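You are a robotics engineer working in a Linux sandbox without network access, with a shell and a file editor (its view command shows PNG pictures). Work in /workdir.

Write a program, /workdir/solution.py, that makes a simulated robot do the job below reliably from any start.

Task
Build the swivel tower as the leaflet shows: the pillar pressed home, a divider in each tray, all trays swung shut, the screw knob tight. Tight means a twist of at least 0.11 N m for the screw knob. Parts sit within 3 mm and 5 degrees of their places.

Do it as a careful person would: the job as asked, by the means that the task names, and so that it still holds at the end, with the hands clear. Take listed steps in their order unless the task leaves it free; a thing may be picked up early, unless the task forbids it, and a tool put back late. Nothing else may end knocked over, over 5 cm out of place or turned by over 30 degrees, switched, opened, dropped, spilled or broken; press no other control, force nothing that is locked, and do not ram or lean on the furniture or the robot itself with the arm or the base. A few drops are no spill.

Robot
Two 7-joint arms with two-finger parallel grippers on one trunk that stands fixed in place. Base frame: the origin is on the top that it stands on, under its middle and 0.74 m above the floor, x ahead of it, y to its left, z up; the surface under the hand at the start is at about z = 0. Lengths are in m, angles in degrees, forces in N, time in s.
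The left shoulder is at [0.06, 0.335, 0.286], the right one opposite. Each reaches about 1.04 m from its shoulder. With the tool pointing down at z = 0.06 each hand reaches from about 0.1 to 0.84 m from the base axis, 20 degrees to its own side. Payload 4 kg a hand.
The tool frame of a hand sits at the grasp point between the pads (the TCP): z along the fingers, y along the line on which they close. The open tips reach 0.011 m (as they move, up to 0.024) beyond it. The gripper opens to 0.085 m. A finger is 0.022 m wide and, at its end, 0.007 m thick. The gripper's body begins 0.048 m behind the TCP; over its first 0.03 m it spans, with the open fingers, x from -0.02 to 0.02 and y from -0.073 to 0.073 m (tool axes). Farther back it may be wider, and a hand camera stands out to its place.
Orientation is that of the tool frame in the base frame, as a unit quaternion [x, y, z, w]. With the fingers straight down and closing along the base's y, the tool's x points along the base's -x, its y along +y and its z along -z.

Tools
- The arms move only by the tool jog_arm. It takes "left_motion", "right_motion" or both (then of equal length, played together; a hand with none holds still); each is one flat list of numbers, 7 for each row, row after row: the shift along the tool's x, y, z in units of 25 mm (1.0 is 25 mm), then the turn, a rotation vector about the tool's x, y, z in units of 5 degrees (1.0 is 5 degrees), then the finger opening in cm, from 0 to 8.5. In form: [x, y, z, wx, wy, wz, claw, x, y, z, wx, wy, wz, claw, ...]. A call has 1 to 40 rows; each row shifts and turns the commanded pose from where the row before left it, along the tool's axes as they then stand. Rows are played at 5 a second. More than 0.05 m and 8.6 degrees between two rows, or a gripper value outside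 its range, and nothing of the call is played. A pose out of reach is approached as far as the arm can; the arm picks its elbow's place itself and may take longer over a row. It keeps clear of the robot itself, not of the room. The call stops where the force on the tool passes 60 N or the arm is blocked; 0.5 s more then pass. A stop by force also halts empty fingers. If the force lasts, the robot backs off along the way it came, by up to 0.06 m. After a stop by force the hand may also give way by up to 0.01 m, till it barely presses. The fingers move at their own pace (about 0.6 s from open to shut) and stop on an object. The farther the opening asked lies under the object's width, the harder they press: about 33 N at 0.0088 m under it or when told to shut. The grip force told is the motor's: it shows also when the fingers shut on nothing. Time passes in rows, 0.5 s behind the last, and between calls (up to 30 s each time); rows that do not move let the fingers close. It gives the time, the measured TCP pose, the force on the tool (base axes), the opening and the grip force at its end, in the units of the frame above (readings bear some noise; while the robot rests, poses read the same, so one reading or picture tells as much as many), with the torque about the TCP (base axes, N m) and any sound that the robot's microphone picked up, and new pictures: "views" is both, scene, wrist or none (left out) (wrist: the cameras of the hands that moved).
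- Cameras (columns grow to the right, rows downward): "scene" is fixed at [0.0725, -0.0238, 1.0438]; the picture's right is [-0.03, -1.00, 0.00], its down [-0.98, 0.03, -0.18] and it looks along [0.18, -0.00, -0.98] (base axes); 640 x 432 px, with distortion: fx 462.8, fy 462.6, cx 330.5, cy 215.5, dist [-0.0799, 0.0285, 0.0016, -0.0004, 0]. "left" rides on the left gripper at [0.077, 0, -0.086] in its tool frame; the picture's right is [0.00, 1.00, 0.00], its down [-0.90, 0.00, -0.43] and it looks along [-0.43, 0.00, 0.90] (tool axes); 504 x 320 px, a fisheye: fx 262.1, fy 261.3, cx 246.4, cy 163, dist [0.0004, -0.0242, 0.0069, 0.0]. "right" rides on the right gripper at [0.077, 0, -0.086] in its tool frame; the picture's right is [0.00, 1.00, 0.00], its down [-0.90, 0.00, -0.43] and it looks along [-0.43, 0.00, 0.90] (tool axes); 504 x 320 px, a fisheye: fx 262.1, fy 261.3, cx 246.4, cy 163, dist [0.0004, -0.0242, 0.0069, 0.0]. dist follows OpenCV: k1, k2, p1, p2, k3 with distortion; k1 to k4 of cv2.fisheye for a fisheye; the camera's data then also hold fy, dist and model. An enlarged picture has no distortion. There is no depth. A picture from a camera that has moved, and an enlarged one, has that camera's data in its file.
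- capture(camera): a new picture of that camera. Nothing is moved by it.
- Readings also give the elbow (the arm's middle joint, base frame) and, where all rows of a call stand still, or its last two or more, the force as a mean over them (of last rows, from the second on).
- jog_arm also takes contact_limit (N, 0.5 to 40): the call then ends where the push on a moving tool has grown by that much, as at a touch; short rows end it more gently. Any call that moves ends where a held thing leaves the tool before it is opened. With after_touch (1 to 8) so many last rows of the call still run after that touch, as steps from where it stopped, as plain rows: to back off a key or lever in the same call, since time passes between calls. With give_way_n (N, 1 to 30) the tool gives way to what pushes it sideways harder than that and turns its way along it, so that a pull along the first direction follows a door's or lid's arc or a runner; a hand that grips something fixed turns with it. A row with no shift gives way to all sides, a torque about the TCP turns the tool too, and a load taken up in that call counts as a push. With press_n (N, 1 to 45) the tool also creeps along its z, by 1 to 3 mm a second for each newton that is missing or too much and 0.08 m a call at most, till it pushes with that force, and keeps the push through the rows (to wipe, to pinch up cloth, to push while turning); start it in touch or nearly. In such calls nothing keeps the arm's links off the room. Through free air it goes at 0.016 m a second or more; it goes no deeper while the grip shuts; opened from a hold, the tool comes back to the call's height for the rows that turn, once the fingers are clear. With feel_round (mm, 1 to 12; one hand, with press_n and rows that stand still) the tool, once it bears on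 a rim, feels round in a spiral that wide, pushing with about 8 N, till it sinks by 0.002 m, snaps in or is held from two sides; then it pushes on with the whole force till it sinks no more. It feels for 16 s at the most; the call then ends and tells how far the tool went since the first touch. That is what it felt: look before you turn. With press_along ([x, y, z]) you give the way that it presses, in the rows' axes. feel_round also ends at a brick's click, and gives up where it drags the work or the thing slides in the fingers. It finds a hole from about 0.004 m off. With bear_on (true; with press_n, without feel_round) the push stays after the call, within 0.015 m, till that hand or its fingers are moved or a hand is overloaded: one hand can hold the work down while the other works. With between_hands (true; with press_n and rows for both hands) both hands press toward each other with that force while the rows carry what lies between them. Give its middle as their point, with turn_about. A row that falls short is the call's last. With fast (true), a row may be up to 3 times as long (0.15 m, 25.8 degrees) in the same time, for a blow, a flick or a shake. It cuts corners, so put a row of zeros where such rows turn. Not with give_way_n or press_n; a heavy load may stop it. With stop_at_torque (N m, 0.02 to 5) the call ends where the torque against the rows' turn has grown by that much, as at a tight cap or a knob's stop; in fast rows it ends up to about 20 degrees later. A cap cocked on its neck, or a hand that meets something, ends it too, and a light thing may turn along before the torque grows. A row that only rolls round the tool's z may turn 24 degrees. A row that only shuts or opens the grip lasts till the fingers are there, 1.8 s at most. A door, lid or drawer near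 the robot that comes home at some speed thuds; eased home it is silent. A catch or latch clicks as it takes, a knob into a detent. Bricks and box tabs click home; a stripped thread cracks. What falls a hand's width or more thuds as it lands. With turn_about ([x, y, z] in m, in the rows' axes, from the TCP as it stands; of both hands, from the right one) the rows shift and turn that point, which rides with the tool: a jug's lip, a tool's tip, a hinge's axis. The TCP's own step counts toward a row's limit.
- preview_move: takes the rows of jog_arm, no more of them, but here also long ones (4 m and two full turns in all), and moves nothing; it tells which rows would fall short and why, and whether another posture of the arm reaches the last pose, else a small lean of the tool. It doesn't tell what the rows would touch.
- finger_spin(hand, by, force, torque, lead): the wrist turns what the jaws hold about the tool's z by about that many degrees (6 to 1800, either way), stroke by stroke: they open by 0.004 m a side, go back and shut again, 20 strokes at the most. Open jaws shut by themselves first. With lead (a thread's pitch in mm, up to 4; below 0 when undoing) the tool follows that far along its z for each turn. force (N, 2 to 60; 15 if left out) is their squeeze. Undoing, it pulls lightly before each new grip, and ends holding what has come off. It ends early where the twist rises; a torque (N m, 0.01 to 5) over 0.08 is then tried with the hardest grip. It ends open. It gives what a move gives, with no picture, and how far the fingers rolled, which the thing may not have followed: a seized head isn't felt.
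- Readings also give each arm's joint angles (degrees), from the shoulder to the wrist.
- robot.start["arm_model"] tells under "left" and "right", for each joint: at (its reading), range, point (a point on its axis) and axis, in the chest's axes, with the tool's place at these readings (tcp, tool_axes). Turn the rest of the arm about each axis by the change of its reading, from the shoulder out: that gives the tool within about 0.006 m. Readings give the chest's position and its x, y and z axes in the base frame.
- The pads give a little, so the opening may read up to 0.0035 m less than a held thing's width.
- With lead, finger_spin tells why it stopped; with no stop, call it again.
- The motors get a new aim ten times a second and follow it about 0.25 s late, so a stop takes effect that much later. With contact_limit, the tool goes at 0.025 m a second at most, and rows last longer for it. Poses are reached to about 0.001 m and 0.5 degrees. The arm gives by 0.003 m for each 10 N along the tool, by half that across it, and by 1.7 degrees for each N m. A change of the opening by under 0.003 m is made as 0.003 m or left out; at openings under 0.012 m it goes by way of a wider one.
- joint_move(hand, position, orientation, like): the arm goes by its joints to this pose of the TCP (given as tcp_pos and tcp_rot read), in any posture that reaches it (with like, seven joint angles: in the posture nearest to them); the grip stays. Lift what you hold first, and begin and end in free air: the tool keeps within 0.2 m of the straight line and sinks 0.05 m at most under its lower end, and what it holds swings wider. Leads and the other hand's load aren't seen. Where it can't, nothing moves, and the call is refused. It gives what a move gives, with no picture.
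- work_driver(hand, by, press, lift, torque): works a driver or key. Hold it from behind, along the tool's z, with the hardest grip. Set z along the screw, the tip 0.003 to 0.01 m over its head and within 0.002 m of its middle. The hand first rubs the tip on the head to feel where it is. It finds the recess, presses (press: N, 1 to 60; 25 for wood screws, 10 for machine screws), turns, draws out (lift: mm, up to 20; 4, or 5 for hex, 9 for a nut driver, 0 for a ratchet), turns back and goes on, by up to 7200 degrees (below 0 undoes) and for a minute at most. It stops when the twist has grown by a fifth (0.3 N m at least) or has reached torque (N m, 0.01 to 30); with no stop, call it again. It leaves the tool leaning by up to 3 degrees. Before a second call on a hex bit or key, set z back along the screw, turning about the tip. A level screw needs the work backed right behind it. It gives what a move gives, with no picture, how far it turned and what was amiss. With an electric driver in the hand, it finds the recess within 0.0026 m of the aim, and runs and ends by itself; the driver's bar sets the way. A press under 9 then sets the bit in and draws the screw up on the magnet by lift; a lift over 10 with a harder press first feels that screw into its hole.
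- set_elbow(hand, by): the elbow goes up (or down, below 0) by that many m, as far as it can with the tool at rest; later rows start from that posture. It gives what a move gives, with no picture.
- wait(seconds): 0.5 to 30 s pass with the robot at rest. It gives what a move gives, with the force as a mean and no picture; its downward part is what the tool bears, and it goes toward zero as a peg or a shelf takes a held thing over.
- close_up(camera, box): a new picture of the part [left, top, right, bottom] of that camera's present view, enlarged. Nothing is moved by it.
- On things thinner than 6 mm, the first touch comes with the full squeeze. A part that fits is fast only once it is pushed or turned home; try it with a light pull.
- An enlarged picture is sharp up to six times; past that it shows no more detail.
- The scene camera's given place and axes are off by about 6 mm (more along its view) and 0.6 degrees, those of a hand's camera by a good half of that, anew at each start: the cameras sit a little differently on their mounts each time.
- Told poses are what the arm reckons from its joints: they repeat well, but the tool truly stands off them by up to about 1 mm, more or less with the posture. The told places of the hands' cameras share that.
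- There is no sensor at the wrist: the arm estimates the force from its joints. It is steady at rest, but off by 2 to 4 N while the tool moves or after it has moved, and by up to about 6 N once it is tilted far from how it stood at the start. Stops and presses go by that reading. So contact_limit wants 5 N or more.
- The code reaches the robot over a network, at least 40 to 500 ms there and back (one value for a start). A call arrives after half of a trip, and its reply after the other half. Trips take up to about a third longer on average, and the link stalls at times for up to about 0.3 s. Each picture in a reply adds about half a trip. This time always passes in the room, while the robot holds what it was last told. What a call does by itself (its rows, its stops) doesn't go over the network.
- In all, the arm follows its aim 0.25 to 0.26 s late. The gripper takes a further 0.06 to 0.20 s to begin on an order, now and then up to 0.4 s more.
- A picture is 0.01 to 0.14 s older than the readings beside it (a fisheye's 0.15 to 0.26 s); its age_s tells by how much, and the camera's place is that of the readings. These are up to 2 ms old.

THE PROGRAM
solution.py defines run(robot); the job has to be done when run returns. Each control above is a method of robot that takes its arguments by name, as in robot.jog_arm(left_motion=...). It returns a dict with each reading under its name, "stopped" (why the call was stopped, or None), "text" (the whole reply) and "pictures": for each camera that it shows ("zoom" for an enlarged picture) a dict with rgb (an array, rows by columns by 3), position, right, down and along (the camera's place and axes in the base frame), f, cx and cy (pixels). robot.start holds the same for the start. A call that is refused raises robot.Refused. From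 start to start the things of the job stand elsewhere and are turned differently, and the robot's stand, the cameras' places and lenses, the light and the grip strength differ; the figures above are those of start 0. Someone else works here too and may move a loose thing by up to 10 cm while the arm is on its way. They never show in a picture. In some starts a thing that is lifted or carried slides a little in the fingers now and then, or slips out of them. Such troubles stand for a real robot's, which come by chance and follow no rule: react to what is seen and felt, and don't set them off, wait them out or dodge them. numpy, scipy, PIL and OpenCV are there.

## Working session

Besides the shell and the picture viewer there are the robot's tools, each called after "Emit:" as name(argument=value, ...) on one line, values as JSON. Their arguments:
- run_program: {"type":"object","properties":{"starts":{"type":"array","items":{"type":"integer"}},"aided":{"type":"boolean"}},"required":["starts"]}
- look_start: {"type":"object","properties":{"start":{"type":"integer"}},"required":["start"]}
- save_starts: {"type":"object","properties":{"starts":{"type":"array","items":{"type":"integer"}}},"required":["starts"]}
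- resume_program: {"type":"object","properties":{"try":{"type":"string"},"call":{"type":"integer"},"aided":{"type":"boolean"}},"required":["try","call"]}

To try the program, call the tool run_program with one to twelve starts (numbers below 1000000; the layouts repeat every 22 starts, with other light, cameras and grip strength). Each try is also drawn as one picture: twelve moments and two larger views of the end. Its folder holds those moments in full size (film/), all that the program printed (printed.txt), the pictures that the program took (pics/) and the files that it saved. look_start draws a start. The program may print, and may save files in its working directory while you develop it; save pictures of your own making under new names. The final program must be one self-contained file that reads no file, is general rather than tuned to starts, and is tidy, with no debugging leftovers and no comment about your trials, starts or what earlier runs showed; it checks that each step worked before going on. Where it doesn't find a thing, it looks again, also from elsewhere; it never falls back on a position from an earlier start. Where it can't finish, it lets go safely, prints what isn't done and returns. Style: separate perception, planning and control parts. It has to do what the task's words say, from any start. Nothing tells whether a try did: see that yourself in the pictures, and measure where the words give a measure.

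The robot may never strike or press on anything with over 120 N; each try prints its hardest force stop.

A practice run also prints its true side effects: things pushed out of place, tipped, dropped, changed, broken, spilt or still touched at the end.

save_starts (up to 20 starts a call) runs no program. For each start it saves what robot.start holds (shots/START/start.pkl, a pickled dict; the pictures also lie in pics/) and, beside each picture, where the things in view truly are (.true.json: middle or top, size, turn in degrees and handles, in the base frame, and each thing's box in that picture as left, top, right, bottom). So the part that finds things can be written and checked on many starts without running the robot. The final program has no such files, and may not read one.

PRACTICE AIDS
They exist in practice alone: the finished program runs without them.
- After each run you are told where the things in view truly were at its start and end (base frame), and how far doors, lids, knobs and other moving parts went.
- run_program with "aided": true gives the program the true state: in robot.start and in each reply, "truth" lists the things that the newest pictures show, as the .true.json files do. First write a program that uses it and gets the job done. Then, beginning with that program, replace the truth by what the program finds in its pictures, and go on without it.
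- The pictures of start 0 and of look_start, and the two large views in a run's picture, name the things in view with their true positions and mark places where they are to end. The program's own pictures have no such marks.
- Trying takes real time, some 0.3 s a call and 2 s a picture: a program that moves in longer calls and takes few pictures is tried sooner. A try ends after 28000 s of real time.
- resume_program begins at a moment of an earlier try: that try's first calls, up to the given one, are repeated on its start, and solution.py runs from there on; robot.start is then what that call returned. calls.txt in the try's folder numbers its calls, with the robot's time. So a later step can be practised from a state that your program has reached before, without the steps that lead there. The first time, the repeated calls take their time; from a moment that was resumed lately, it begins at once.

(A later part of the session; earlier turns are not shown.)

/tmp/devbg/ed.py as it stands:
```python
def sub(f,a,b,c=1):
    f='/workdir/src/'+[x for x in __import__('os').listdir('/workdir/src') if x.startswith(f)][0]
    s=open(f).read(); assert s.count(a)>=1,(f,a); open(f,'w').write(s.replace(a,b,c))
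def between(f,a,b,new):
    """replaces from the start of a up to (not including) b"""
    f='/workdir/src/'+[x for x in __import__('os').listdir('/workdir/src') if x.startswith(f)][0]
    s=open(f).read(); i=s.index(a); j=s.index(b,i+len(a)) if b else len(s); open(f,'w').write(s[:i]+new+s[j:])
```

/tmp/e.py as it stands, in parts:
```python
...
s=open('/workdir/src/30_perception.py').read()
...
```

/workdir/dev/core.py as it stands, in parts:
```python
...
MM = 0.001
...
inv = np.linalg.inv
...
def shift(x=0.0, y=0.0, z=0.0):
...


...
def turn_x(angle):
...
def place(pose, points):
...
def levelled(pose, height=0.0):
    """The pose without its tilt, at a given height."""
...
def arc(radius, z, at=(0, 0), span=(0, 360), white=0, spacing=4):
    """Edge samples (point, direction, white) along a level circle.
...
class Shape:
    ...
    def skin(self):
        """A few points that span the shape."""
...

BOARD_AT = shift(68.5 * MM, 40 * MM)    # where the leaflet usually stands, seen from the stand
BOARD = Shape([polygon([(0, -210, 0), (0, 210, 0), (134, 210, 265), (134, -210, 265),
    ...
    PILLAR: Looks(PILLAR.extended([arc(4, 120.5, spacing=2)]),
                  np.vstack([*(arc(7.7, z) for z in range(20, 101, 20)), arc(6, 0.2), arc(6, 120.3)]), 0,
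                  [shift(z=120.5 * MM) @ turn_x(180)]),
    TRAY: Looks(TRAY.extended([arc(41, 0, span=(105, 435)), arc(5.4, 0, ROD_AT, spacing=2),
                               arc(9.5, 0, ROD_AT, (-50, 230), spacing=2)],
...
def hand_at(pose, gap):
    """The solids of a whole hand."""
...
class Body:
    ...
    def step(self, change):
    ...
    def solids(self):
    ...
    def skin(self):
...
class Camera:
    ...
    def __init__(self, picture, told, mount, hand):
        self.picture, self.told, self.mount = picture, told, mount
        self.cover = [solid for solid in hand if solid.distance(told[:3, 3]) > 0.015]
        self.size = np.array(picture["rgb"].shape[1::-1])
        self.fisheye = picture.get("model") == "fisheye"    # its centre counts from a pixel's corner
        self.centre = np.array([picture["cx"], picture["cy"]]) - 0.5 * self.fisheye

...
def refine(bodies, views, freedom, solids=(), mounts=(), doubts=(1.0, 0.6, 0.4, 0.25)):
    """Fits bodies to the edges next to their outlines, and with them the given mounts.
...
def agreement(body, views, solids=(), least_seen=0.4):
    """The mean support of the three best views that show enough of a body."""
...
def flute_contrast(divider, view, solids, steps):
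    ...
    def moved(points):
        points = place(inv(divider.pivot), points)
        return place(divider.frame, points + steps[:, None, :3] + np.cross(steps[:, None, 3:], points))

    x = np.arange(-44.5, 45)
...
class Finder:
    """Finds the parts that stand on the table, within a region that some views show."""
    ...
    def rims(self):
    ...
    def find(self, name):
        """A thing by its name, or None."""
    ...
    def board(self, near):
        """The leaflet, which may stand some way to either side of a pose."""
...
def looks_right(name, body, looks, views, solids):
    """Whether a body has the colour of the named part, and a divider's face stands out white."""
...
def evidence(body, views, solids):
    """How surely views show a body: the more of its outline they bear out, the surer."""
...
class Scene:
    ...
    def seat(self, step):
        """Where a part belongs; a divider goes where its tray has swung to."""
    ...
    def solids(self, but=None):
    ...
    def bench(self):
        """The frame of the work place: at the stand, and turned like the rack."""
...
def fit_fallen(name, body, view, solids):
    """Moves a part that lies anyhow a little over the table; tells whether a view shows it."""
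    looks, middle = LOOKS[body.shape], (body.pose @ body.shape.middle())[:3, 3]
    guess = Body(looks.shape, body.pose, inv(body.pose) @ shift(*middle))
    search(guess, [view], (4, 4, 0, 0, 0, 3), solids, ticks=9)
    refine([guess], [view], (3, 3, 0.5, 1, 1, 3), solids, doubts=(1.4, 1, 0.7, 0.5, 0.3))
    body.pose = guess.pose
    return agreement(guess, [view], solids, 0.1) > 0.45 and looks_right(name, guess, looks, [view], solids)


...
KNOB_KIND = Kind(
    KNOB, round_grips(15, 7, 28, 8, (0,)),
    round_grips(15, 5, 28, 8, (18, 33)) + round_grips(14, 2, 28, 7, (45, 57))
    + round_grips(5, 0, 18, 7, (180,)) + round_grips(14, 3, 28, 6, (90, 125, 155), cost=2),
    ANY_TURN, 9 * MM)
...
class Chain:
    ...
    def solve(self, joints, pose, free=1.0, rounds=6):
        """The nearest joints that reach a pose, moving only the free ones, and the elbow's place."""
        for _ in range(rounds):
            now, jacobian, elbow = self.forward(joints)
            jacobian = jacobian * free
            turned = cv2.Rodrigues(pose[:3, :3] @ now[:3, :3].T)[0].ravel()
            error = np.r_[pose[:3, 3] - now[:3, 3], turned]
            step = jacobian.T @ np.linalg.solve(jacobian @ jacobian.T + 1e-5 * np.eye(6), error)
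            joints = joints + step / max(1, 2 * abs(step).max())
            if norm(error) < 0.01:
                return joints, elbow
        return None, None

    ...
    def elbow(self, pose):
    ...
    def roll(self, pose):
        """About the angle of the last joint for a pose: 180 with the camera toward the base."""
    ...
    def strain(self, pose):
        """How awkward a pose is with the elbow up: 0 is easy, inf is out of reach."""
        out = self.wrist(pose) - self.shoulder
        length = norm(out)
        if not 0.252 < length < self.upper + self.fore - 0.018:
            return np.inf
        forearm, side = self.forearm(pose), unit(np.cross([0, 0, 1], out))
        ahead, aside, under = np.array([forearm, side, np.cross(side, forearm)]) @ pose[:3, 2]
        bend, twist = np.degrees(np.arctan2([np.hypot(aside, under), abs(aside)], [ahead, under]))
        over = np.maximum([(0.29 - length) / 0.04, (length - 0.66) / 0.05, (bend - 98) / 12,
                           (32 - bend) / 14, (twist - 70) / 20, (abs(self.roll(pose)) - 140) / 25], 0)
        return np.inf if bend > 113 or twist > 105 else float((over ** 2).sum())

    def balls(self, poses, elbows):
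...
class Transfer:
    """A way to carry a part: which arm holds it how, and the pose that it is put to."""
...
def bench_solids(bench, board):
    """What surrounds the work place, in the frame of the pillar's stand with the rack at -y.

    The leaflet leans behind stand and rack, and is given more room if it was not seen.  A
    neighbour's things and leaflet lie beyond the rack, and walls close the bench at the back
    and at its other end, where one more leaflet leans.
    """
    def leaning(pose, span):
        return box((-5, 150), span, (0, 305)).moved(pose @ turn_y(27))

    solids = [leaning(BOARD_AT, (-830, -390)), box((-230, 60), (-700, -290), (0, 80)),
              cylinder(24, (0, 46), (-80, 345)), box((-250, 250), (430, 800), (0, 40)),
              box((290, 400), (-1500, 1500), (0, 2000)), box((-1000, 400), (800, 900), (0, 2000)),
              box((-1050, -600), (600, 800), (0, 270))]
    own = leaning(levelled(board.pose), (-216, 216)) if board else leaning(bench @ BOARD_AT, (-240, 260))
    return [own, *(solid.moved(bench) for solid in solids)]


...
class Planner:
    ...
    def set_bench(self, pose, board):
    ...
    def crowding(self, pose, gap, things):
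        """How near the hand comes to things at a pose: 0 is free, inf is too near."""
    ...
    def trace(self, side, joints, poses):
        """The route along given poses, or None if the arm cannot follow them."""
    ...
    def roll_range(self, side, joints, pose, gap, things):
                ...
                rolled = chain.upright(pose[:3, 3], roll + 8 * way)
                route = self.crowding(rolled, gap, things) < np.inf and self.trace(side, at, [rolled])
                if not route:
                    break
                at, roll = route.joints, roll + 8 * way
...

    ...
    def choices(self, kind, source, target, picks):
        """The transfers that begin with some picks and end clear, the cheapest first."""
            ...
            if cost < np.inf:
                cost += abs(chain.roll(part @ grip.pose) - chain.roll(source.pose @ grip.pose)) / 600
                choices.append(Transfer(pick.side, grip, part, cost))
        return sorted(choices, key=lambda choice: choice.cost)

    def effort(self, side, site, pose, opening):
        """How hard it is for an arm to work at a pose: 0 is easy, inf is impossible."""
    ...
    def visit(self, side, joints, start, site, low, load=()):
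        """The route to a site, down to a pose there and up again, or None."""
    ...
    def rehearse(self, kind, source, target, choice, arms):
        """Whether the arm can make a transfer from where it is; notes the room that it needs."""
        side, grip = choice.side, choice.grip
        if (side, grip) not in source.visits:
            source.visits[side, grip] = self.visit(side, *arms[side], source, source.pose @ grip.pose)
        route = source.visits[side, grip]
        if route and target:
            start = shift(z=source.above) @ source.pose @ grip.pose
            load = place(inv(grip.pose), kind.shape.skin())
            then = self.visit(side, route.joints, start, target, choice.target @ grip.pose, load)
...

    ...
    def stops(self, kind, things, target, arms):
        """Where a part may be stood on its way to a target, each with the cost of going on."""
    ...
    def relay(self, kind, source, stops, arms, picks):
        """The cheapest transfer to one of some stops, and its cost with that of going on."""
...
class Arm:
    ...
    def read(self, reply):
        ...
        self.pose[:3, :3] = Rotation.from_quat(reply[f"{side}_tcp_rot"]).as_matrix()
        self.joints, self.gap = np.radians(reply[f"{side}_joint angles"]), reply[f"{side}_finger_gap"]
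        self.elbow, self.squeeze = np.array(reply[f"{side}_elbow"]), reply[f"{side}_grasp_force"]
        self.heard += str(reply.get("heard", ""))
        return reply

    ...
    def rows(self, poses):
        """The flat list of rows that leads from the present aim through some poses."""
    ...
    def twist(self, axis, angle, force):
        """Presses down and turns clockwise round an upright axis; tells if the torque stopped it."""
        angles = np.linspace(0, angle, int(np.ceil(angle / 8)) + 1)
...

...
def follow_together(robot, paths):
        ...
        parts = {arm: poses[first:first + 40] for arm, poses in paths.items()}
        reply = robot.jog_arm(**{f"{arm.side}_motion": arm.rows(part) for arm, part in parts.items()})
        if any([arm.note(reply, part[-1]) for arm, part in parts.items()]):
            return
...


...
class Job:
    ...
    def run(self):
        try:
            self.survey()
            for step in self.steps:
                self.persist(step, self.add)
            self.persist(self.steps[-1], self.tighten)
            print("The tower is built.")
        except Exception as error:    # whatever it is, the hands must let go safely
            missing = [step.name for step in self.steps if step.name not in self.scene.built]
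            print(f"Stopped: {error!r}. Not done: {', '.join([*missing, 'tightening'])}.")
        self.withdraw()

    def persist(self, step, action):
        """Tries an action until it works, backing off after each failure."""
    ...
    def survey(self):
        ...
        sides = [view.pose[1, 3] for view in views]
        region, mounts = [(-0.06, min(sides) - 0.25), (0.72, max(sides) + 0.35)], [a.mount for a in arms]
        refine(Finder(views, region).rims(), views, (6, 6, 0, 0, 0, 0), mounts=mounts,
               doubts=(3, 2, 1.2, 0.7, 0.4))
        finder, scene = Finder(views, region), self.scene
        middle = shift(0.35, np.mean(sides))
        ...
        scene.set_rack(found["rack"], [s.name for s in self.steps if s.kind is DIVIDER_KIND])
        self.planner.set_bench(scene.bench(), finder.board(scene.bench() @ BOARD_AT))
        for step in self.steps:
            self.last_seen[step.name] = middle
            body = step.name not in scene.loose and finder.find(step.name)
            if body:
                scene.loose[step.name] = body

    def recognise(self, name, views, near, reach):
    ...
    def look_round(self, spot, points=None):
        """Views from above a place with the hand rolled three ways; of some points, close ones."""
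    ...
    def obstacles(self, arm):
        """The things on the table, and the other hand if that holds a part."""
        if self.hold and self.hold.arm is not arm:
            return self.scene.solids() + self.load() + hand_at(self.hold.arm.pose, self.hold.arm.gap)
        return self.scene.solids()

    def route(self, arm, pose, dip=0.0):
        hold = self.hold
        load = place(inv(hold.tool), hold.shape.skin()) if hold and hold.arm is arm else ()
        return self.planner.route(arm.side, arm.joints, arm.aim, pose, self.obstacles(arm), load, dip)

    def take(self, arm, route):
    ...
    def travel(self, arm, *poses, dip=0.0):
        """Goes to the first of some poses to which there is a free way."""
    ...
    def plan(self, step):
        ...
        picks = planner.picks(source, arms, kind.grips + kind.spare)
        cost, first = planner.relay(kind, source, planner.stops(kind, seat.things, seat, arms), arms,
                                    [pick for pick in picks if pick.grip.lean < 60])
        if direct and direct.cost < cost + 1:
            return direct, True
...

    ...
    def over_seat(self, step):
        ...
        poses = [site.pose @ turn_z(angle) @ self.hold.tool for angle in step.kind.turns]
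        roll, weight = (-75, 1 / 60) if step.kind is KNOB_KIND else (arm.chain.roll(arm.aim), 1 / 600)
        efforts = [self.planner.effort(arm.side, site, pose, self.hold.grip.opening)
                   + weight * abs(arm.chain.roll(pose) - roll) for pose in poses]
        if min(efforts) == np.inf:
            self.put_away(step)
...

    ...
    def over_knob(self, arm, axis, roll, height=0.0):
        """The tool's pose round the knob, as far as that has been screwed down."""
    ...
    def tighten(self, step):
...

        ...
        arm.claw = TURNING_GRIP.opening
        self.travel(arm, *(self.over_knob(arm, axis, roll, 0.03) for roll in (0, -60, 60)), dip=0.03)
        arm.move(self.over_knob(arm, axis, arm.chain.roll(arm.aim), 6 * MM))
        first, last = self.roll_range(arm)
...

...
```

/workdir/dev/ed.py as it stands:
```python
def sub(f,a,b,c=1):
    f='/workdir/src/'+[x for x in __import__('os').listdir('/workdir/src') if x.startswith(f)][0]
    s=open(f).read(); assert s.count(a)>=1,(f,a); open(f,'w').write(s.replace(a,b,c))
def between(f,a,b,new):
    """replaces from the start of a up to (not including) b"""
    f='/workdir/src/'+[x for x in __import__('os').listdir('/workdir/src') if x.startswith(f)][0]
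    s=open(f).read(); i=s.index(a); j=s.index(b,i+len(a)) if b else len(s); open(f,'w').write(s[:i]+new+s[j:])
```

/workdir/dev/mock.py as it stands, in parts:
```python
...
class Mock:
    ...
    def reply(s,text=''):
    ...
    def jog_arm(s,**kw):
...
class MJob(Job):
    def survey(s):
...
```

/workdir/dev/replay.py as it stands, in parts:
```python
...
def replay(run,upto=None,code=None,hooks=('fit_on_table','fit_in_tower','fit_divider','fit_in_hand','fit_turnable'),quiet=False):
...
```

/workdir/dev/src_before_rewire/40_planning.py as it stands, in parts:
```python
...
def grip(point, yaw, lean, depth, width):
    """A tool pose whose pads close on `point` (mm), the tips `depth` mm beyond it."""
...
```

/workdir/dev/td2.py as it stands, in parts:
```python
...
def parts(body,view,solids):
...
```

```bash
cd /workdir/dev; cat > e1.py <<'EOF'
from ed import *
sub('20','''                  np.vstack([*(arc(7.7, z) for z in range(20, 101, 20)), arc(6, 0.2), arc(6, 120.3)]), 0,
                  [shift(z=120.5 * MM) @ turn_x(180)]),''','''                  np.vstack([*(arc(7.7, z) for z in range(20, 101, 20)),
                             arc(6, 0.2), arc(6, 120.3)]), 0,
                  [shift(z=120.5 * MM) @ turn_x(180)]),''')
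sub('20','BOARD_AT = shift(68.5 * MM, 40 * MM)    # where the leaflet usually stands, seen from the stand','BOARD_AT = shift(68.5 * MM, 40 * MM)    # the strip behind the stand, along which leaflets lean')
sub('30','''        self.fisheye = picture.get("model") == "fisheye"    # its centre counts from a pixel's corner
''','''        self.fisheye = picture.get("model") == "fisheye"    # these count from a pixel's corner
''')
sub('30','''        return place(divider.frame, points + steps[:, None, :3] + np.cross(steps[:, None, 3:], points))
''','''        points = points + steps[:, None, :3] + np.cross(steps[:, None, 3:], points)
        return place(divider.frame, points)
''')
sub('30','''    return agreement(guess, [view], solids, 0.1) > 0.45 and looks_right(name, guess, looks, [view], solids)
''','''    return (agreement(guess, [view], solids, 0.1) > 0.45
            and looks_right(name, guess, looks, [view], solids))
''')
sub('40','"""The nearest joints that reach a pose, moving only the free ones, and the elbow\'s place."""','"""The nearest joints that reach a pose, moving only the free ones, and the elbow."""')
sub('40','''        over = np.maximum([(0.29 - length) / 0.04, (length - 0.66) / 0.05, (bend - 98) / 12,
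                           (32 - bend) / 14, (twist - 70) / 20, (abs(self.roll(pose)) - 140) / 25], 0)
        return np.inf if bend > 113 or twist > 105 else float((over ** 2).sum())
''','''        over = [(0.29 - length) / 0.04, (length - 0.66) / 0.05, (bend - 98) / 12, (32 - bend) / 14,
                (twist - 70) / 20, (abs(self.roll(pose)) - 140) / 25]
        return np.inf if bend > 113 or twist > 105 else float((np.maximum(over, 0) ** 2).sum())
''')
sub('40','''    own = leaning(levelled(board.pose), (-216, 216)) if board else leaning(bench @ BOARD_AT, (-240, 260))
''','''    own = (leaning(levelled(board.pose), (-216, 216)) if board
           else leaning(bench @ BOARD_AT, (-240, 260)))
''')
sub('40','''    """What surrounds the work place, in the frame of the pillar's stand with the rack at -y.

    The leaflet leans behind stand and rack, and is given more room if it was not seen.  A
    neighbour's things and leaflet lie beyond the rack, and walls close the bench at the back
    and at its other end, where one more leaflet leans.
    """''','''    """What the arms keep out of, in the frame of the pillar's stand with the rack at -y.

    The leaflet leans behind stand and rack; while it has not been seen, that whole strip is
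    barred.  A neighbour's things and leaflet lie beyond the rack, and walls close the bench at
    the back and at its other end, where one more leaflet leans.
    """''')
sub('40','''                route = self.crowding(rolled, gap, things) < np.inf and self.trace(side, at, [rolled])
                if not route:
''','''                route = self.trace(side, at, [rolled])
                if not route or self.crowding(rolled, gap, things) == np.inf:
''')
sub('40','''                cost += abs(chain.roll(part @ grip.pose) - chain.roll(source.pose @ grip.pose)) / 600
                choices.append(Transfer(pick.side, grip, part, cost))
''','''                roll = chain.roll(part @ grip.pose) - chain.roll(source.pose @ grip.pose)
                choices.append(Transfer(pick.side, grip, part, cost + abs(roll) / 600))
''')
sub('40','''        side, grip = choice.side, choice.grip
        if (side, grip) not in source.visits:
            source.visits[side, grip] = self.visit(side, *arms[side], source, source.pose @ grip.pose)
        route = source.visits[side, grip]
        if route and target:
            start = shift(z=source.above) @ source.pose @ grip.pose
''','''        side, grip, pick = choice.side, choice.grip, source.pose @ choice.grip.pose
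        if (side, grip) not in source.visits:
            source.visits[side, grip] = self.visit(side, *arms[side], source, pick)
        route = source.visits[side, grip]
        if route and target:
            start = shift(z=source.above) @ pick
''')
sub('50','''        self.joints, self.gap = np.radians(reply[f"{side}_joint angles"]), reply[f"{side}_finger_gap"]
        self.elbow, self.squeeze = np.array(reply[f"{side}_elbow"]), reply[f"{side}_grasp_force"]
''','''        self.joints = np.radians(reply[f"{side}_joint angles"])
        self.elbow = np.array(reply[f"{side}_elbow"])
        self.gap, self.squeeze = reply[f"{side}_finger_gap"], reply[f"{side}_grasp_force"]
''')
sub('50','"""Presses down and turns clockwise round an upright axis; tells if the torque stopped it."""','"""Presses down and turns clockwise round an upright axis; tells if torque stopped it."""')
sub('50','''        reply = robot.jog_arm(**{f"{arm.side}_motion": arm.rows(part) for arm, part in parts.items()})
''','''        reply = robot.jog_arm(**{f"{arm.side}_motion": arm.rows(parts[arm]) for arm in parts})
''')
sub('60','''        region, mounts = [(-0.06, min(sides) - 0.25), (0.72, max(sides) + 0.35)], [a.mount for a in arms]
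        refine(Finder(views, region).rims(), views, (6, 6, 0, 0, 0, 0), mounts=mounts,
               doubts=(3, 2, 1.2, 0.7, 0.4))
''','''        region = [(-0.06, min(sides) - 0.25), (0.72, max(sides) + 0.35)]
        refine(Finder(views, region).rims(), views, (6, 6, 0, 0, 0, 0),
               mounts=[arm.mount for arm in arms], doubts=(3, 2, 1.2, 0.7, 0.4))
''')
sub('60','''        if self.hold and self.hold.arm is not arm:
            return self.scene.solids() + self.load() + hand_at(self.hold.arm.pose, self.hold.arm.gap)
        return self.scene.solids()
''','''        holder = self.hold.arm if self.hold else arm
        other = [] if holder is arm else self.load() + hand_at(holder.pose, holder.gap)
        return self.scene.solids() + other
''')
sub('60','''        hold = self.hold
        load = place(inv(hold.tool), hold.shape.skin()) if hold and hold.arm is arm else ()
        return self.planner.route(arm.side, arm.joints, arm.aim, pose, self.obstacles(arm), load, dip)
''','''        hold, things = self.hold, self.obstacles(arm)
        load = place(inv(hold.tool), hold.shape.skin()) if hold and hold.arm is arm else ()
        return self.planner.route(arm.side, arm.joints, arm.aim, pose, things, load, dip)
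''')
sub('60','''        cost, first = planner.relay(kind, source, planner.stops(kind, seat.things, seat, arms), arms,
                                    [pick for pick in picks if pick.grip.lean < 60])
''','''        stops = planner.stops(kind, seat.things, seat, arms)
        cost, first = planner.relay(kind, source, stops, arms,
                                    [pick for pick in picks if pick.grip.lean < 60])
''')
sub('60','''        roll, weight = (-75, 1 / 60) if step.kind is KNOB_KIND else (arm.chain.roll(arm.aim), 1 / 600)
        efforts = [self.planner.effort(arm.side, site, pose, self.hold.grip.opening)
                   + weight * abs(arm.chain.roll(pose) - roll) for pose in poses]
''','''        roll, leeway = (-75, 60) if step.kind is KNOB_KIND else (arm.chain.roll(arm.aim), 600)
        efforts = [self.planner.effort(arm.side, site, pose, self.hold.grip.opening)
                   + abs(arm.chain.roll(pose) - roll) / leeway for pose in poses]
''')
sub('60','''        self.travel(arm, *(self.over_knob(arm, axis, roll, 0.03) for roll in (0, -60, 60)), dip=0.03)
''','''        above = (self.over_knob(arm, axis, roll, 0.03) for roll in (0, -60, 60))
        self.travel(arm, *above, dip=0.03)
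''')
EOF
PYTHONPATH=. python3 e1.py; cd ..; ./build.sh dev/rec.py; awk 'length>100{print FILENAME":"FNR": "length": "$0}' src/*.py; cat dev/replay.py; cat > dev/bo.py <<'EOF'
from replay import *; import replay as R, glob
for run in sorted(glob.glob('/workdir/runs/03[456]_start*')):
    run=run.split('/')[-1]; mod=R.module; got=[]
    def module(path):
        m=mod(path); f=m.Finder.board
        def g(s,near):
            r=f(s,near); got.append(None if r is None else ((m.inv(near)@r.pose)[:2,3]*1000).round().tolist()+[round(m.evidence(r,s.views,[]),1)]); raise SystemExit
        m.Finder.board=g; return m
    R.module=module
    try: replay(run,12,hooks=())
    except SystemExit: pass
    R.module=mod; print(run,got,flush=True)
EOF
cd dev; time OMP_NUM_THREADS=1 timeout 550 python3 bo.py 2>&1 | grep start
```

```text
"""replay(run) -> events: every fit with its views, the call number and the truth."""
import sys, pickle, copy, importlib.util, io, contextlib
sys.path.insert(0,'/workdir/dev')
import cv2, numpy as np
class End(BaseException): pass
def load(path):
    out=[]
    with open(path,'rb') as f:
        while True:
            try: out.append(pickle.load(f))
            except EOFError: return out
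def decode(r):
    if isinstance(r,dict) and r.get('pictures'):
        r=dict(r,pictures={k:dict(p,rgb=cv2.imdecode(p['rgb'],cv2.IMREAD_COLOR)) for k,p in r['pictures'].items()})
    return r
class Fake:
    class Refused(Exception): pass
    def __init__(s,log,upto=None):
        s.log,s.n,s.upto=log,0,upto or len(log)-1; s.start=decode(log[0][2]); s.truth=log[0][2].get('truth',[])
    def __getattr__(s,name):
        def call(**kw):
            s.n+=1
            if s.n>s.upto: raise End('end')
            was,_,r=s.log[s.n]
            if was!=name: raise End(f'diverged at {s.n}: {was} != {name}')
            if isinstance(r,str): raise s.Refused(r)
            s.truth=r.get('truth',s.truth); return decode(r)
        return call
def module(path):
    spec=importlib.util.spec_from_file_location('sol',path); m=importlib.util.module_from_spec(spec); sys.modules['sol']=m; spec.loader.exec_module(m); return m
def replay(run,upto=None,code=None,hooks=('fit_on_table','fit_in_tower','fit_divider','fit_in_hand','fit_turnable'),quiet=False):
    m=module(code or f'/workdir/runs/{run}/solution.py'); robot=Fake(load(f'/workdir/runs/{run}/log.pkl'),upto); events=[]; depth=[0]
    def wrap(name):
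        f=getattr(m,name)
        def g(body,views,*a,**k):
            before=body.pose.copy(); depth[0]+=1
            solids=a[0] if a else []
            try: res=f(body,views,*a,**k)
            finally: depth[0]-=1
            if depth[0]==0:
                vs=views if isinstance(views,list) else [views]
                vs=[copy.copy(v) for v in vs]
                for v in vs: v.cover=list(v.cover)
                events.append(dict(fn=name,n=robot.n,caller=sys._getframe(1).f_code.co_name,before=before,body=copy.copy(body),views=vs,solids=list(solids),res=res,truth=robot.truth,args=a))
            return res
        setattr(m,name,g)
    for h in hooks:
        if hasattr(m,h): wrap(h)
    m.print=lambda *a,**k: (quiet or print(f'[{robot.n}]',*a))
    if getattr(m,'SNAP',None): m._Rec=lambda r,p=None:r; job=m._job(robot)
    else: job=m.Job(robot)
    robot._n=0; robot._save=lambda *a:None
    try: m._go(job) if hasattr(m,'_go') else job.run()
    except End as e: quiet or print(e)
    except (KeyError,RuntimeError) as e: print("Error",e)
    return m,job,robot,events
034_start74 [[-1.0, -0.0, np.float64(13.2)]]
034_start75 [[2.0, 42.0, np.float64(9.6)]]
034_start76 [[-5.0, -16.0, np.float64(10.4)]]
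034_start77 [[-3.0, 0.0, np.float64(8.0)]]
034_start78 [[1.0, 6.0, np.float64(10.4)]]
034_start79 [[2.0, 25.0, np.float64(8.6)]]
034_start80 [[-1.0, 0.0, np.float64(11.2)]]
034_start81 [[-2.0, -4.0, np.float64(9.2)]]
034_start82 [[1.0, -12.0, np.float64(10.6)]]
034_start83 [[-1.0, 1.0, np.float64(10.4)]]
034_start84 [[1.0, 13.0, np.float64(9.5)]]
034_start85 [[0.0, 0.0, np.float64(10.5)]]
035_start80 [[-0.0, 0.0, np.float64(10.9)]]
035_start84 [[1.0, 13.0, np.float64(9.7)]]
035_start88 [[-0.0, 0.0, np.float64(10.9)]]
035_start89 [[-3.0, -2.0, np.float64(9.6)]]
035_start90 [[5.0, 19.0, np.float64(9.4)]]
035_start91 [[1.0, 2.0, np.float64(7.6)]]
035_start92 [[-1.0, 0.0, np.float64(8.8)]]
035_start93 [[0.0, 0.0, np.float64(8.7)]]
035_start94 [[2.0, -28.0, np.float64(8.3)]]
035_start95 [[-0.0, 0.0, np.float64(10.9)]]
035_start96 [[-0.0, 1.0, np.float64(9.5)]]
035_start97 [[2.0, 41.0, np.float64(10.7)]]
036_start100 [[2.0, 6.0, np.float64(7.8)]]
036_start101 [[2.0, 26.0, np.float64(6.5)]]
036_start102 [[-0.0, 0.0, np.float64(11.5)]]
036_start103 [[-2.0, -5.0, np.float64(12.4)]]
036_start104 [[2.0, -12.0, np.float64(9.6)]]
036_start105 [[-0.0, 1.0, np.float64(9.9)]]
036_start106 [[0.0, 13.0, np.float64(8.9)]]
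036_start107 [[-2.0, 1.0, np.float64(10.7)]]
036_start80 [[-1.0, 0.0, np.float64(11.2)]]
036_start89 [[-3.0, -2.0, np.float64(10.0)]]
036_start98 [[-4.0, -15.0, np.float64(11.7)]]
036_start99 [[-2.0, 1.0, np.float64(14.2)]]
real	5m15.047s
user	5m13.951s
sys	0m3.394s
```

```bash
cd /workdir/dev; cat > e1.py <<'EOF'
from ed import *
sub('60','''        self.planner.set_bench(scene.bench(), finder.board(scene.bench() @ BOARD_AT))
        for step in self.steps:
            self.last_seen[step.name] = middle
            body = step.name not in scene.loose and finder.find(step.name)
            if body:
                scene.loose[step.name] = body
''','''        for step in self.steps:
            self.last_seen[step.name] = middle
            body = step.name not in scene.loose and finder.find(step.name)
            if body:
                scene.loose[step.name] = body
        self.planner.set_bench(scene.bench(), None)
        strip = scene.bench() @ BOARD_AT
        board = finder.board(strip) or Finder(self.look_round(strip), region).board(strip)
        self.planner.set_bench(scene.bench(), board)
''')
sub('60','''            self.survey()
''','''            self.persist(self.steps[0], lambda _: self.survey())
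''')
EOF
PYTHONPATH=. python3 e1.py; cd ..; ./build.sh dev/rec.py; cat dev/mockall.sh; sed -n 1,200p dev/mock.py
```

```text
cd /workdir; cat src/*.py > dev/core.py; export OMP_NUM_THREADS=1 OPENBLAS_NUM_THREADS=1; (python3 dev/mock.py "${1:-range(0,10)}" > /tmp/a.txt 2>&1 & python3 dev/mock.py "${2:-range(10,20)}" > /tmp/b.txt 2>&1; wait); cat /tmp/a.txt /tmp/b.txt | cut -c1-400
from util import *
from layouts import layout,start
import core,traceback
class Refused(Exception): pass
class Mock:
    Refused=Refused
    def __init__(s,n):
        s.start=start(n); s.t=0; s.log=[]
    def attach(s,job):
        s.job=job; s.q={h:a.joints.copy() for h,a in job.arms.items()}; s.aim={h:a.chain.forward(a.joints)[0] for h,a in job.arms.items()}
        s.off={h:inv(s.aim[h])@a.pose for h,a in job.arms.items()}; s.aim={h:a.pose.copy() for h,a in job.arms.items()}; s.gap={h:0.085 for h in s.q}; s.sw=0; s.mingap=1; s.elb=0
    def reply(s,text=''):
        r={'stopped':None,'text':text}
        for h,a in s.job.arms.items():
            r[h+'_tcp_pos']=s.aim[h][:3,3]; r[h+'_tcp_rot']=Rotation.from_matrix(s.aim[h][:3,:3]).as_quat(); r[h+'_joint angles']=np.degrees(s.q[h]); r[h+'_finger_gap']=s.gap[h]; r[h+'_grasp_force']=30; r[h+'_elbow']=a.chain.forward(s.q[h])[2]
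        return r
    def jog_arm(s,**kw):
        n=0
        for h,a in s.job.arms.items():
            if h+'_motion' not in kw: continue
            R=np.array(kw[h+'_motion']).reshape(-1,7); n=len(R); o=[x for x in s.job.arms.values() if x is not a][0]
            for r in R:
                assert norm(r[:3])*.025<=0.05 and (norm(r[3:6])*5<=8.6 or (norm(r[:5])<1e-6 and abs(r[5])*5<=24)),r
                s.aim[h]=s.aim[h]@nudge(np.r_[r[:3]*.025,np.radians(r[3:6]*5)])
                keep=a.chain.LEAST_ROOM; a.chain.LEAST_ROOM=keep*0; f=a.chain.follow(s.q[h],[s.aim[h]]); a.chain.LEAST_ROOM=keep
                if f is None: s.log.append(f'SHORT {h} {np.degrees(s.q[h]).round().tolist()} {s.aim[h][:3,3].round(2)} '+'/'.join(f.name for f in traceback.extract_stack()[-7:-2])); return s.reply('out of reach')
                s.q[h]=f[0]; s.sw=max(s.sw,abs(np.degrees(f[0][2]))); s.mingap=min(s.mingap,ball_gap(a.chain.balls([s.aim[h]],f[1]),o.balls()))
            s.gap[h]=R[-1,6]/100 or s.job.width[h]
        s.t+=n*0.2+0.8
        return s.reply()
    def joint_move(s,hand,position,orientation,like):
        a=s.job.arms[hand]; q=np.radians(like); s.t+=1+np.degrees(abs(q-s.q[hand]).max())/20; s.elb+=1; s.q[hand]=q
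        s.aim[hand]=shift(*position); s.aim[hand][:3,:3]=Rotation.from_quat(orientation).as_matrix(); return s.reply()
class MJob(Job):
    def survey(s):
        L=layout(s.n); tp={t['name']:true_pose(t) for t in L}; sc=s.scene; P=shift(*tp['white pillar'][:2,3])
        if s.m is not None:
            tp={t['name']:true_pose(t) for t in layout(s.m)}; d=P@inv(shift(*tp['white pillar'][:2,3])); tp={k:d@v for k,v in tp.items()}
        sc.foot=tp['tower foot']; sc.fixed['stand']=Body(STAND,P); sc.loose['pillar']=Body(PILLAR,P@shift(z=STAND_TOP))
        sc.set_rack(Body(RACK,P@shift(0.005,-0.155)),[x.name for x in s.steps if x.kind is DIVIDER_KIND]); s.planner.set_bench(sc.bench(),Body(BOARD,P@shift(0.0685,MM*{2:59,3:42,6:12,9:82,10:25,12:46,13:66,15:37,16:28,18:53}.get(s.n if s.m is None else s.m,40)))); s.width={}
        for k in TRAY_HUES: sc.loose[k]=Body(TRAY,tp[k.replace(' ',' round ')])
        sc.loose['lid']=Body(LID,tp['tower lid']); sc.loose['knob']=Body(KNOB,shift(*tp['screw knob'][:3,3]))
        s.last_seen={x.name:shift() for x in s.steps}
        paths={}
        for a in s.arms.values():
            out=np.array([0.31,a.pose[1,3]])-a.chain.shoulder[:2]; out[0]=max(out[0],np.sqrt(max(.09-out[1]**2,0))); w=np.sign(a.chain.roll(a.pose))
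            a.follow(glide(a.aim,a.chain.upright([*a.chain.shoulder[:2]+out,0.37],120*w))); a.follow([a.aim@turn_z(-w*k) for k in range(20,241,20)])
    def plan(s,step):
        t,d=super().plan(step); s.robot.log.append(f"{step.name[0] if 'div' in step.name else step.name[:2]}{t.side[0].upper()}{t.cost:.0f}{'' if d else '>'}"); return t,d
    def look_again(s,arm,step): return True
    def sight_tower(s,step):
        high=shift(z=s.CARRY-step.seat[2,3])@s.over_seat(step); s.watch(s.hold.arm,high,s.scene.tower())
    def align(s,step):
        s.sight_tower(step); arm=s.hold.arm; seat=s.over_seat(step); s.travel(arm,shift(z=step.lift+.003)@seat,dip=step.lift+.003); return seat
    def fit(s,step,seat): s.hold.arm.reach(seat); s.release(step)
    def tighten(s,step): pass
    def look_at_seat(s,step):
        arm=s.working; body=Body(step.kind.shape,s.scene.seat(step))
        s.watch(arm,raised(shift(z=0.02)@arm.aim,s.CARRY+0.02),body); s.scene.built[step.name]=Body(body.shape,step.seat); s.scene.loose.pop(step.name,None); return True
    def close_on(s,arm,body,grip,way): s.width[arm.side]=grip.width; return super().close_on(arm,body,grip,way)
    def measure_hold(s,step,*p): return s.hold.body.pose,None
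    def hand_over(s,step,way): s.robot.log.append(f'H{s.hold.grip.lean:.0f}-{way.grip.lean:.0f}c{way.cost:.0f}'); super().hand_over(step,way)
    def set_down(s,step,poses):
        super().set_down(step,poses)
        if has_fallen(s.scene.loose[step.name].pose): s.robot.log.append('LAID')
if __name__=='__main__':
  for n in eval(sys.argv[1]):
    m=Mock(n%100); j=MJob(m); j.n=n%100; j.m=n//100-1 if n>=100 else None; j.ATTEMPTS=1; m.attach(j); t0=time.time()
    core.print=lambda *a: m.log.append('['+' '.join(a).replace('divider of the ','d ')[:60]+']') if 'built' not in a[0] else None
    j.run(); print(n,*m.log,f'| T{m.t:.0f} c{time.time()-t0:.0f} sw{m.sw:.0f} e{m.elb} g{m.mingap*1000:.0f}',flush=True)
```

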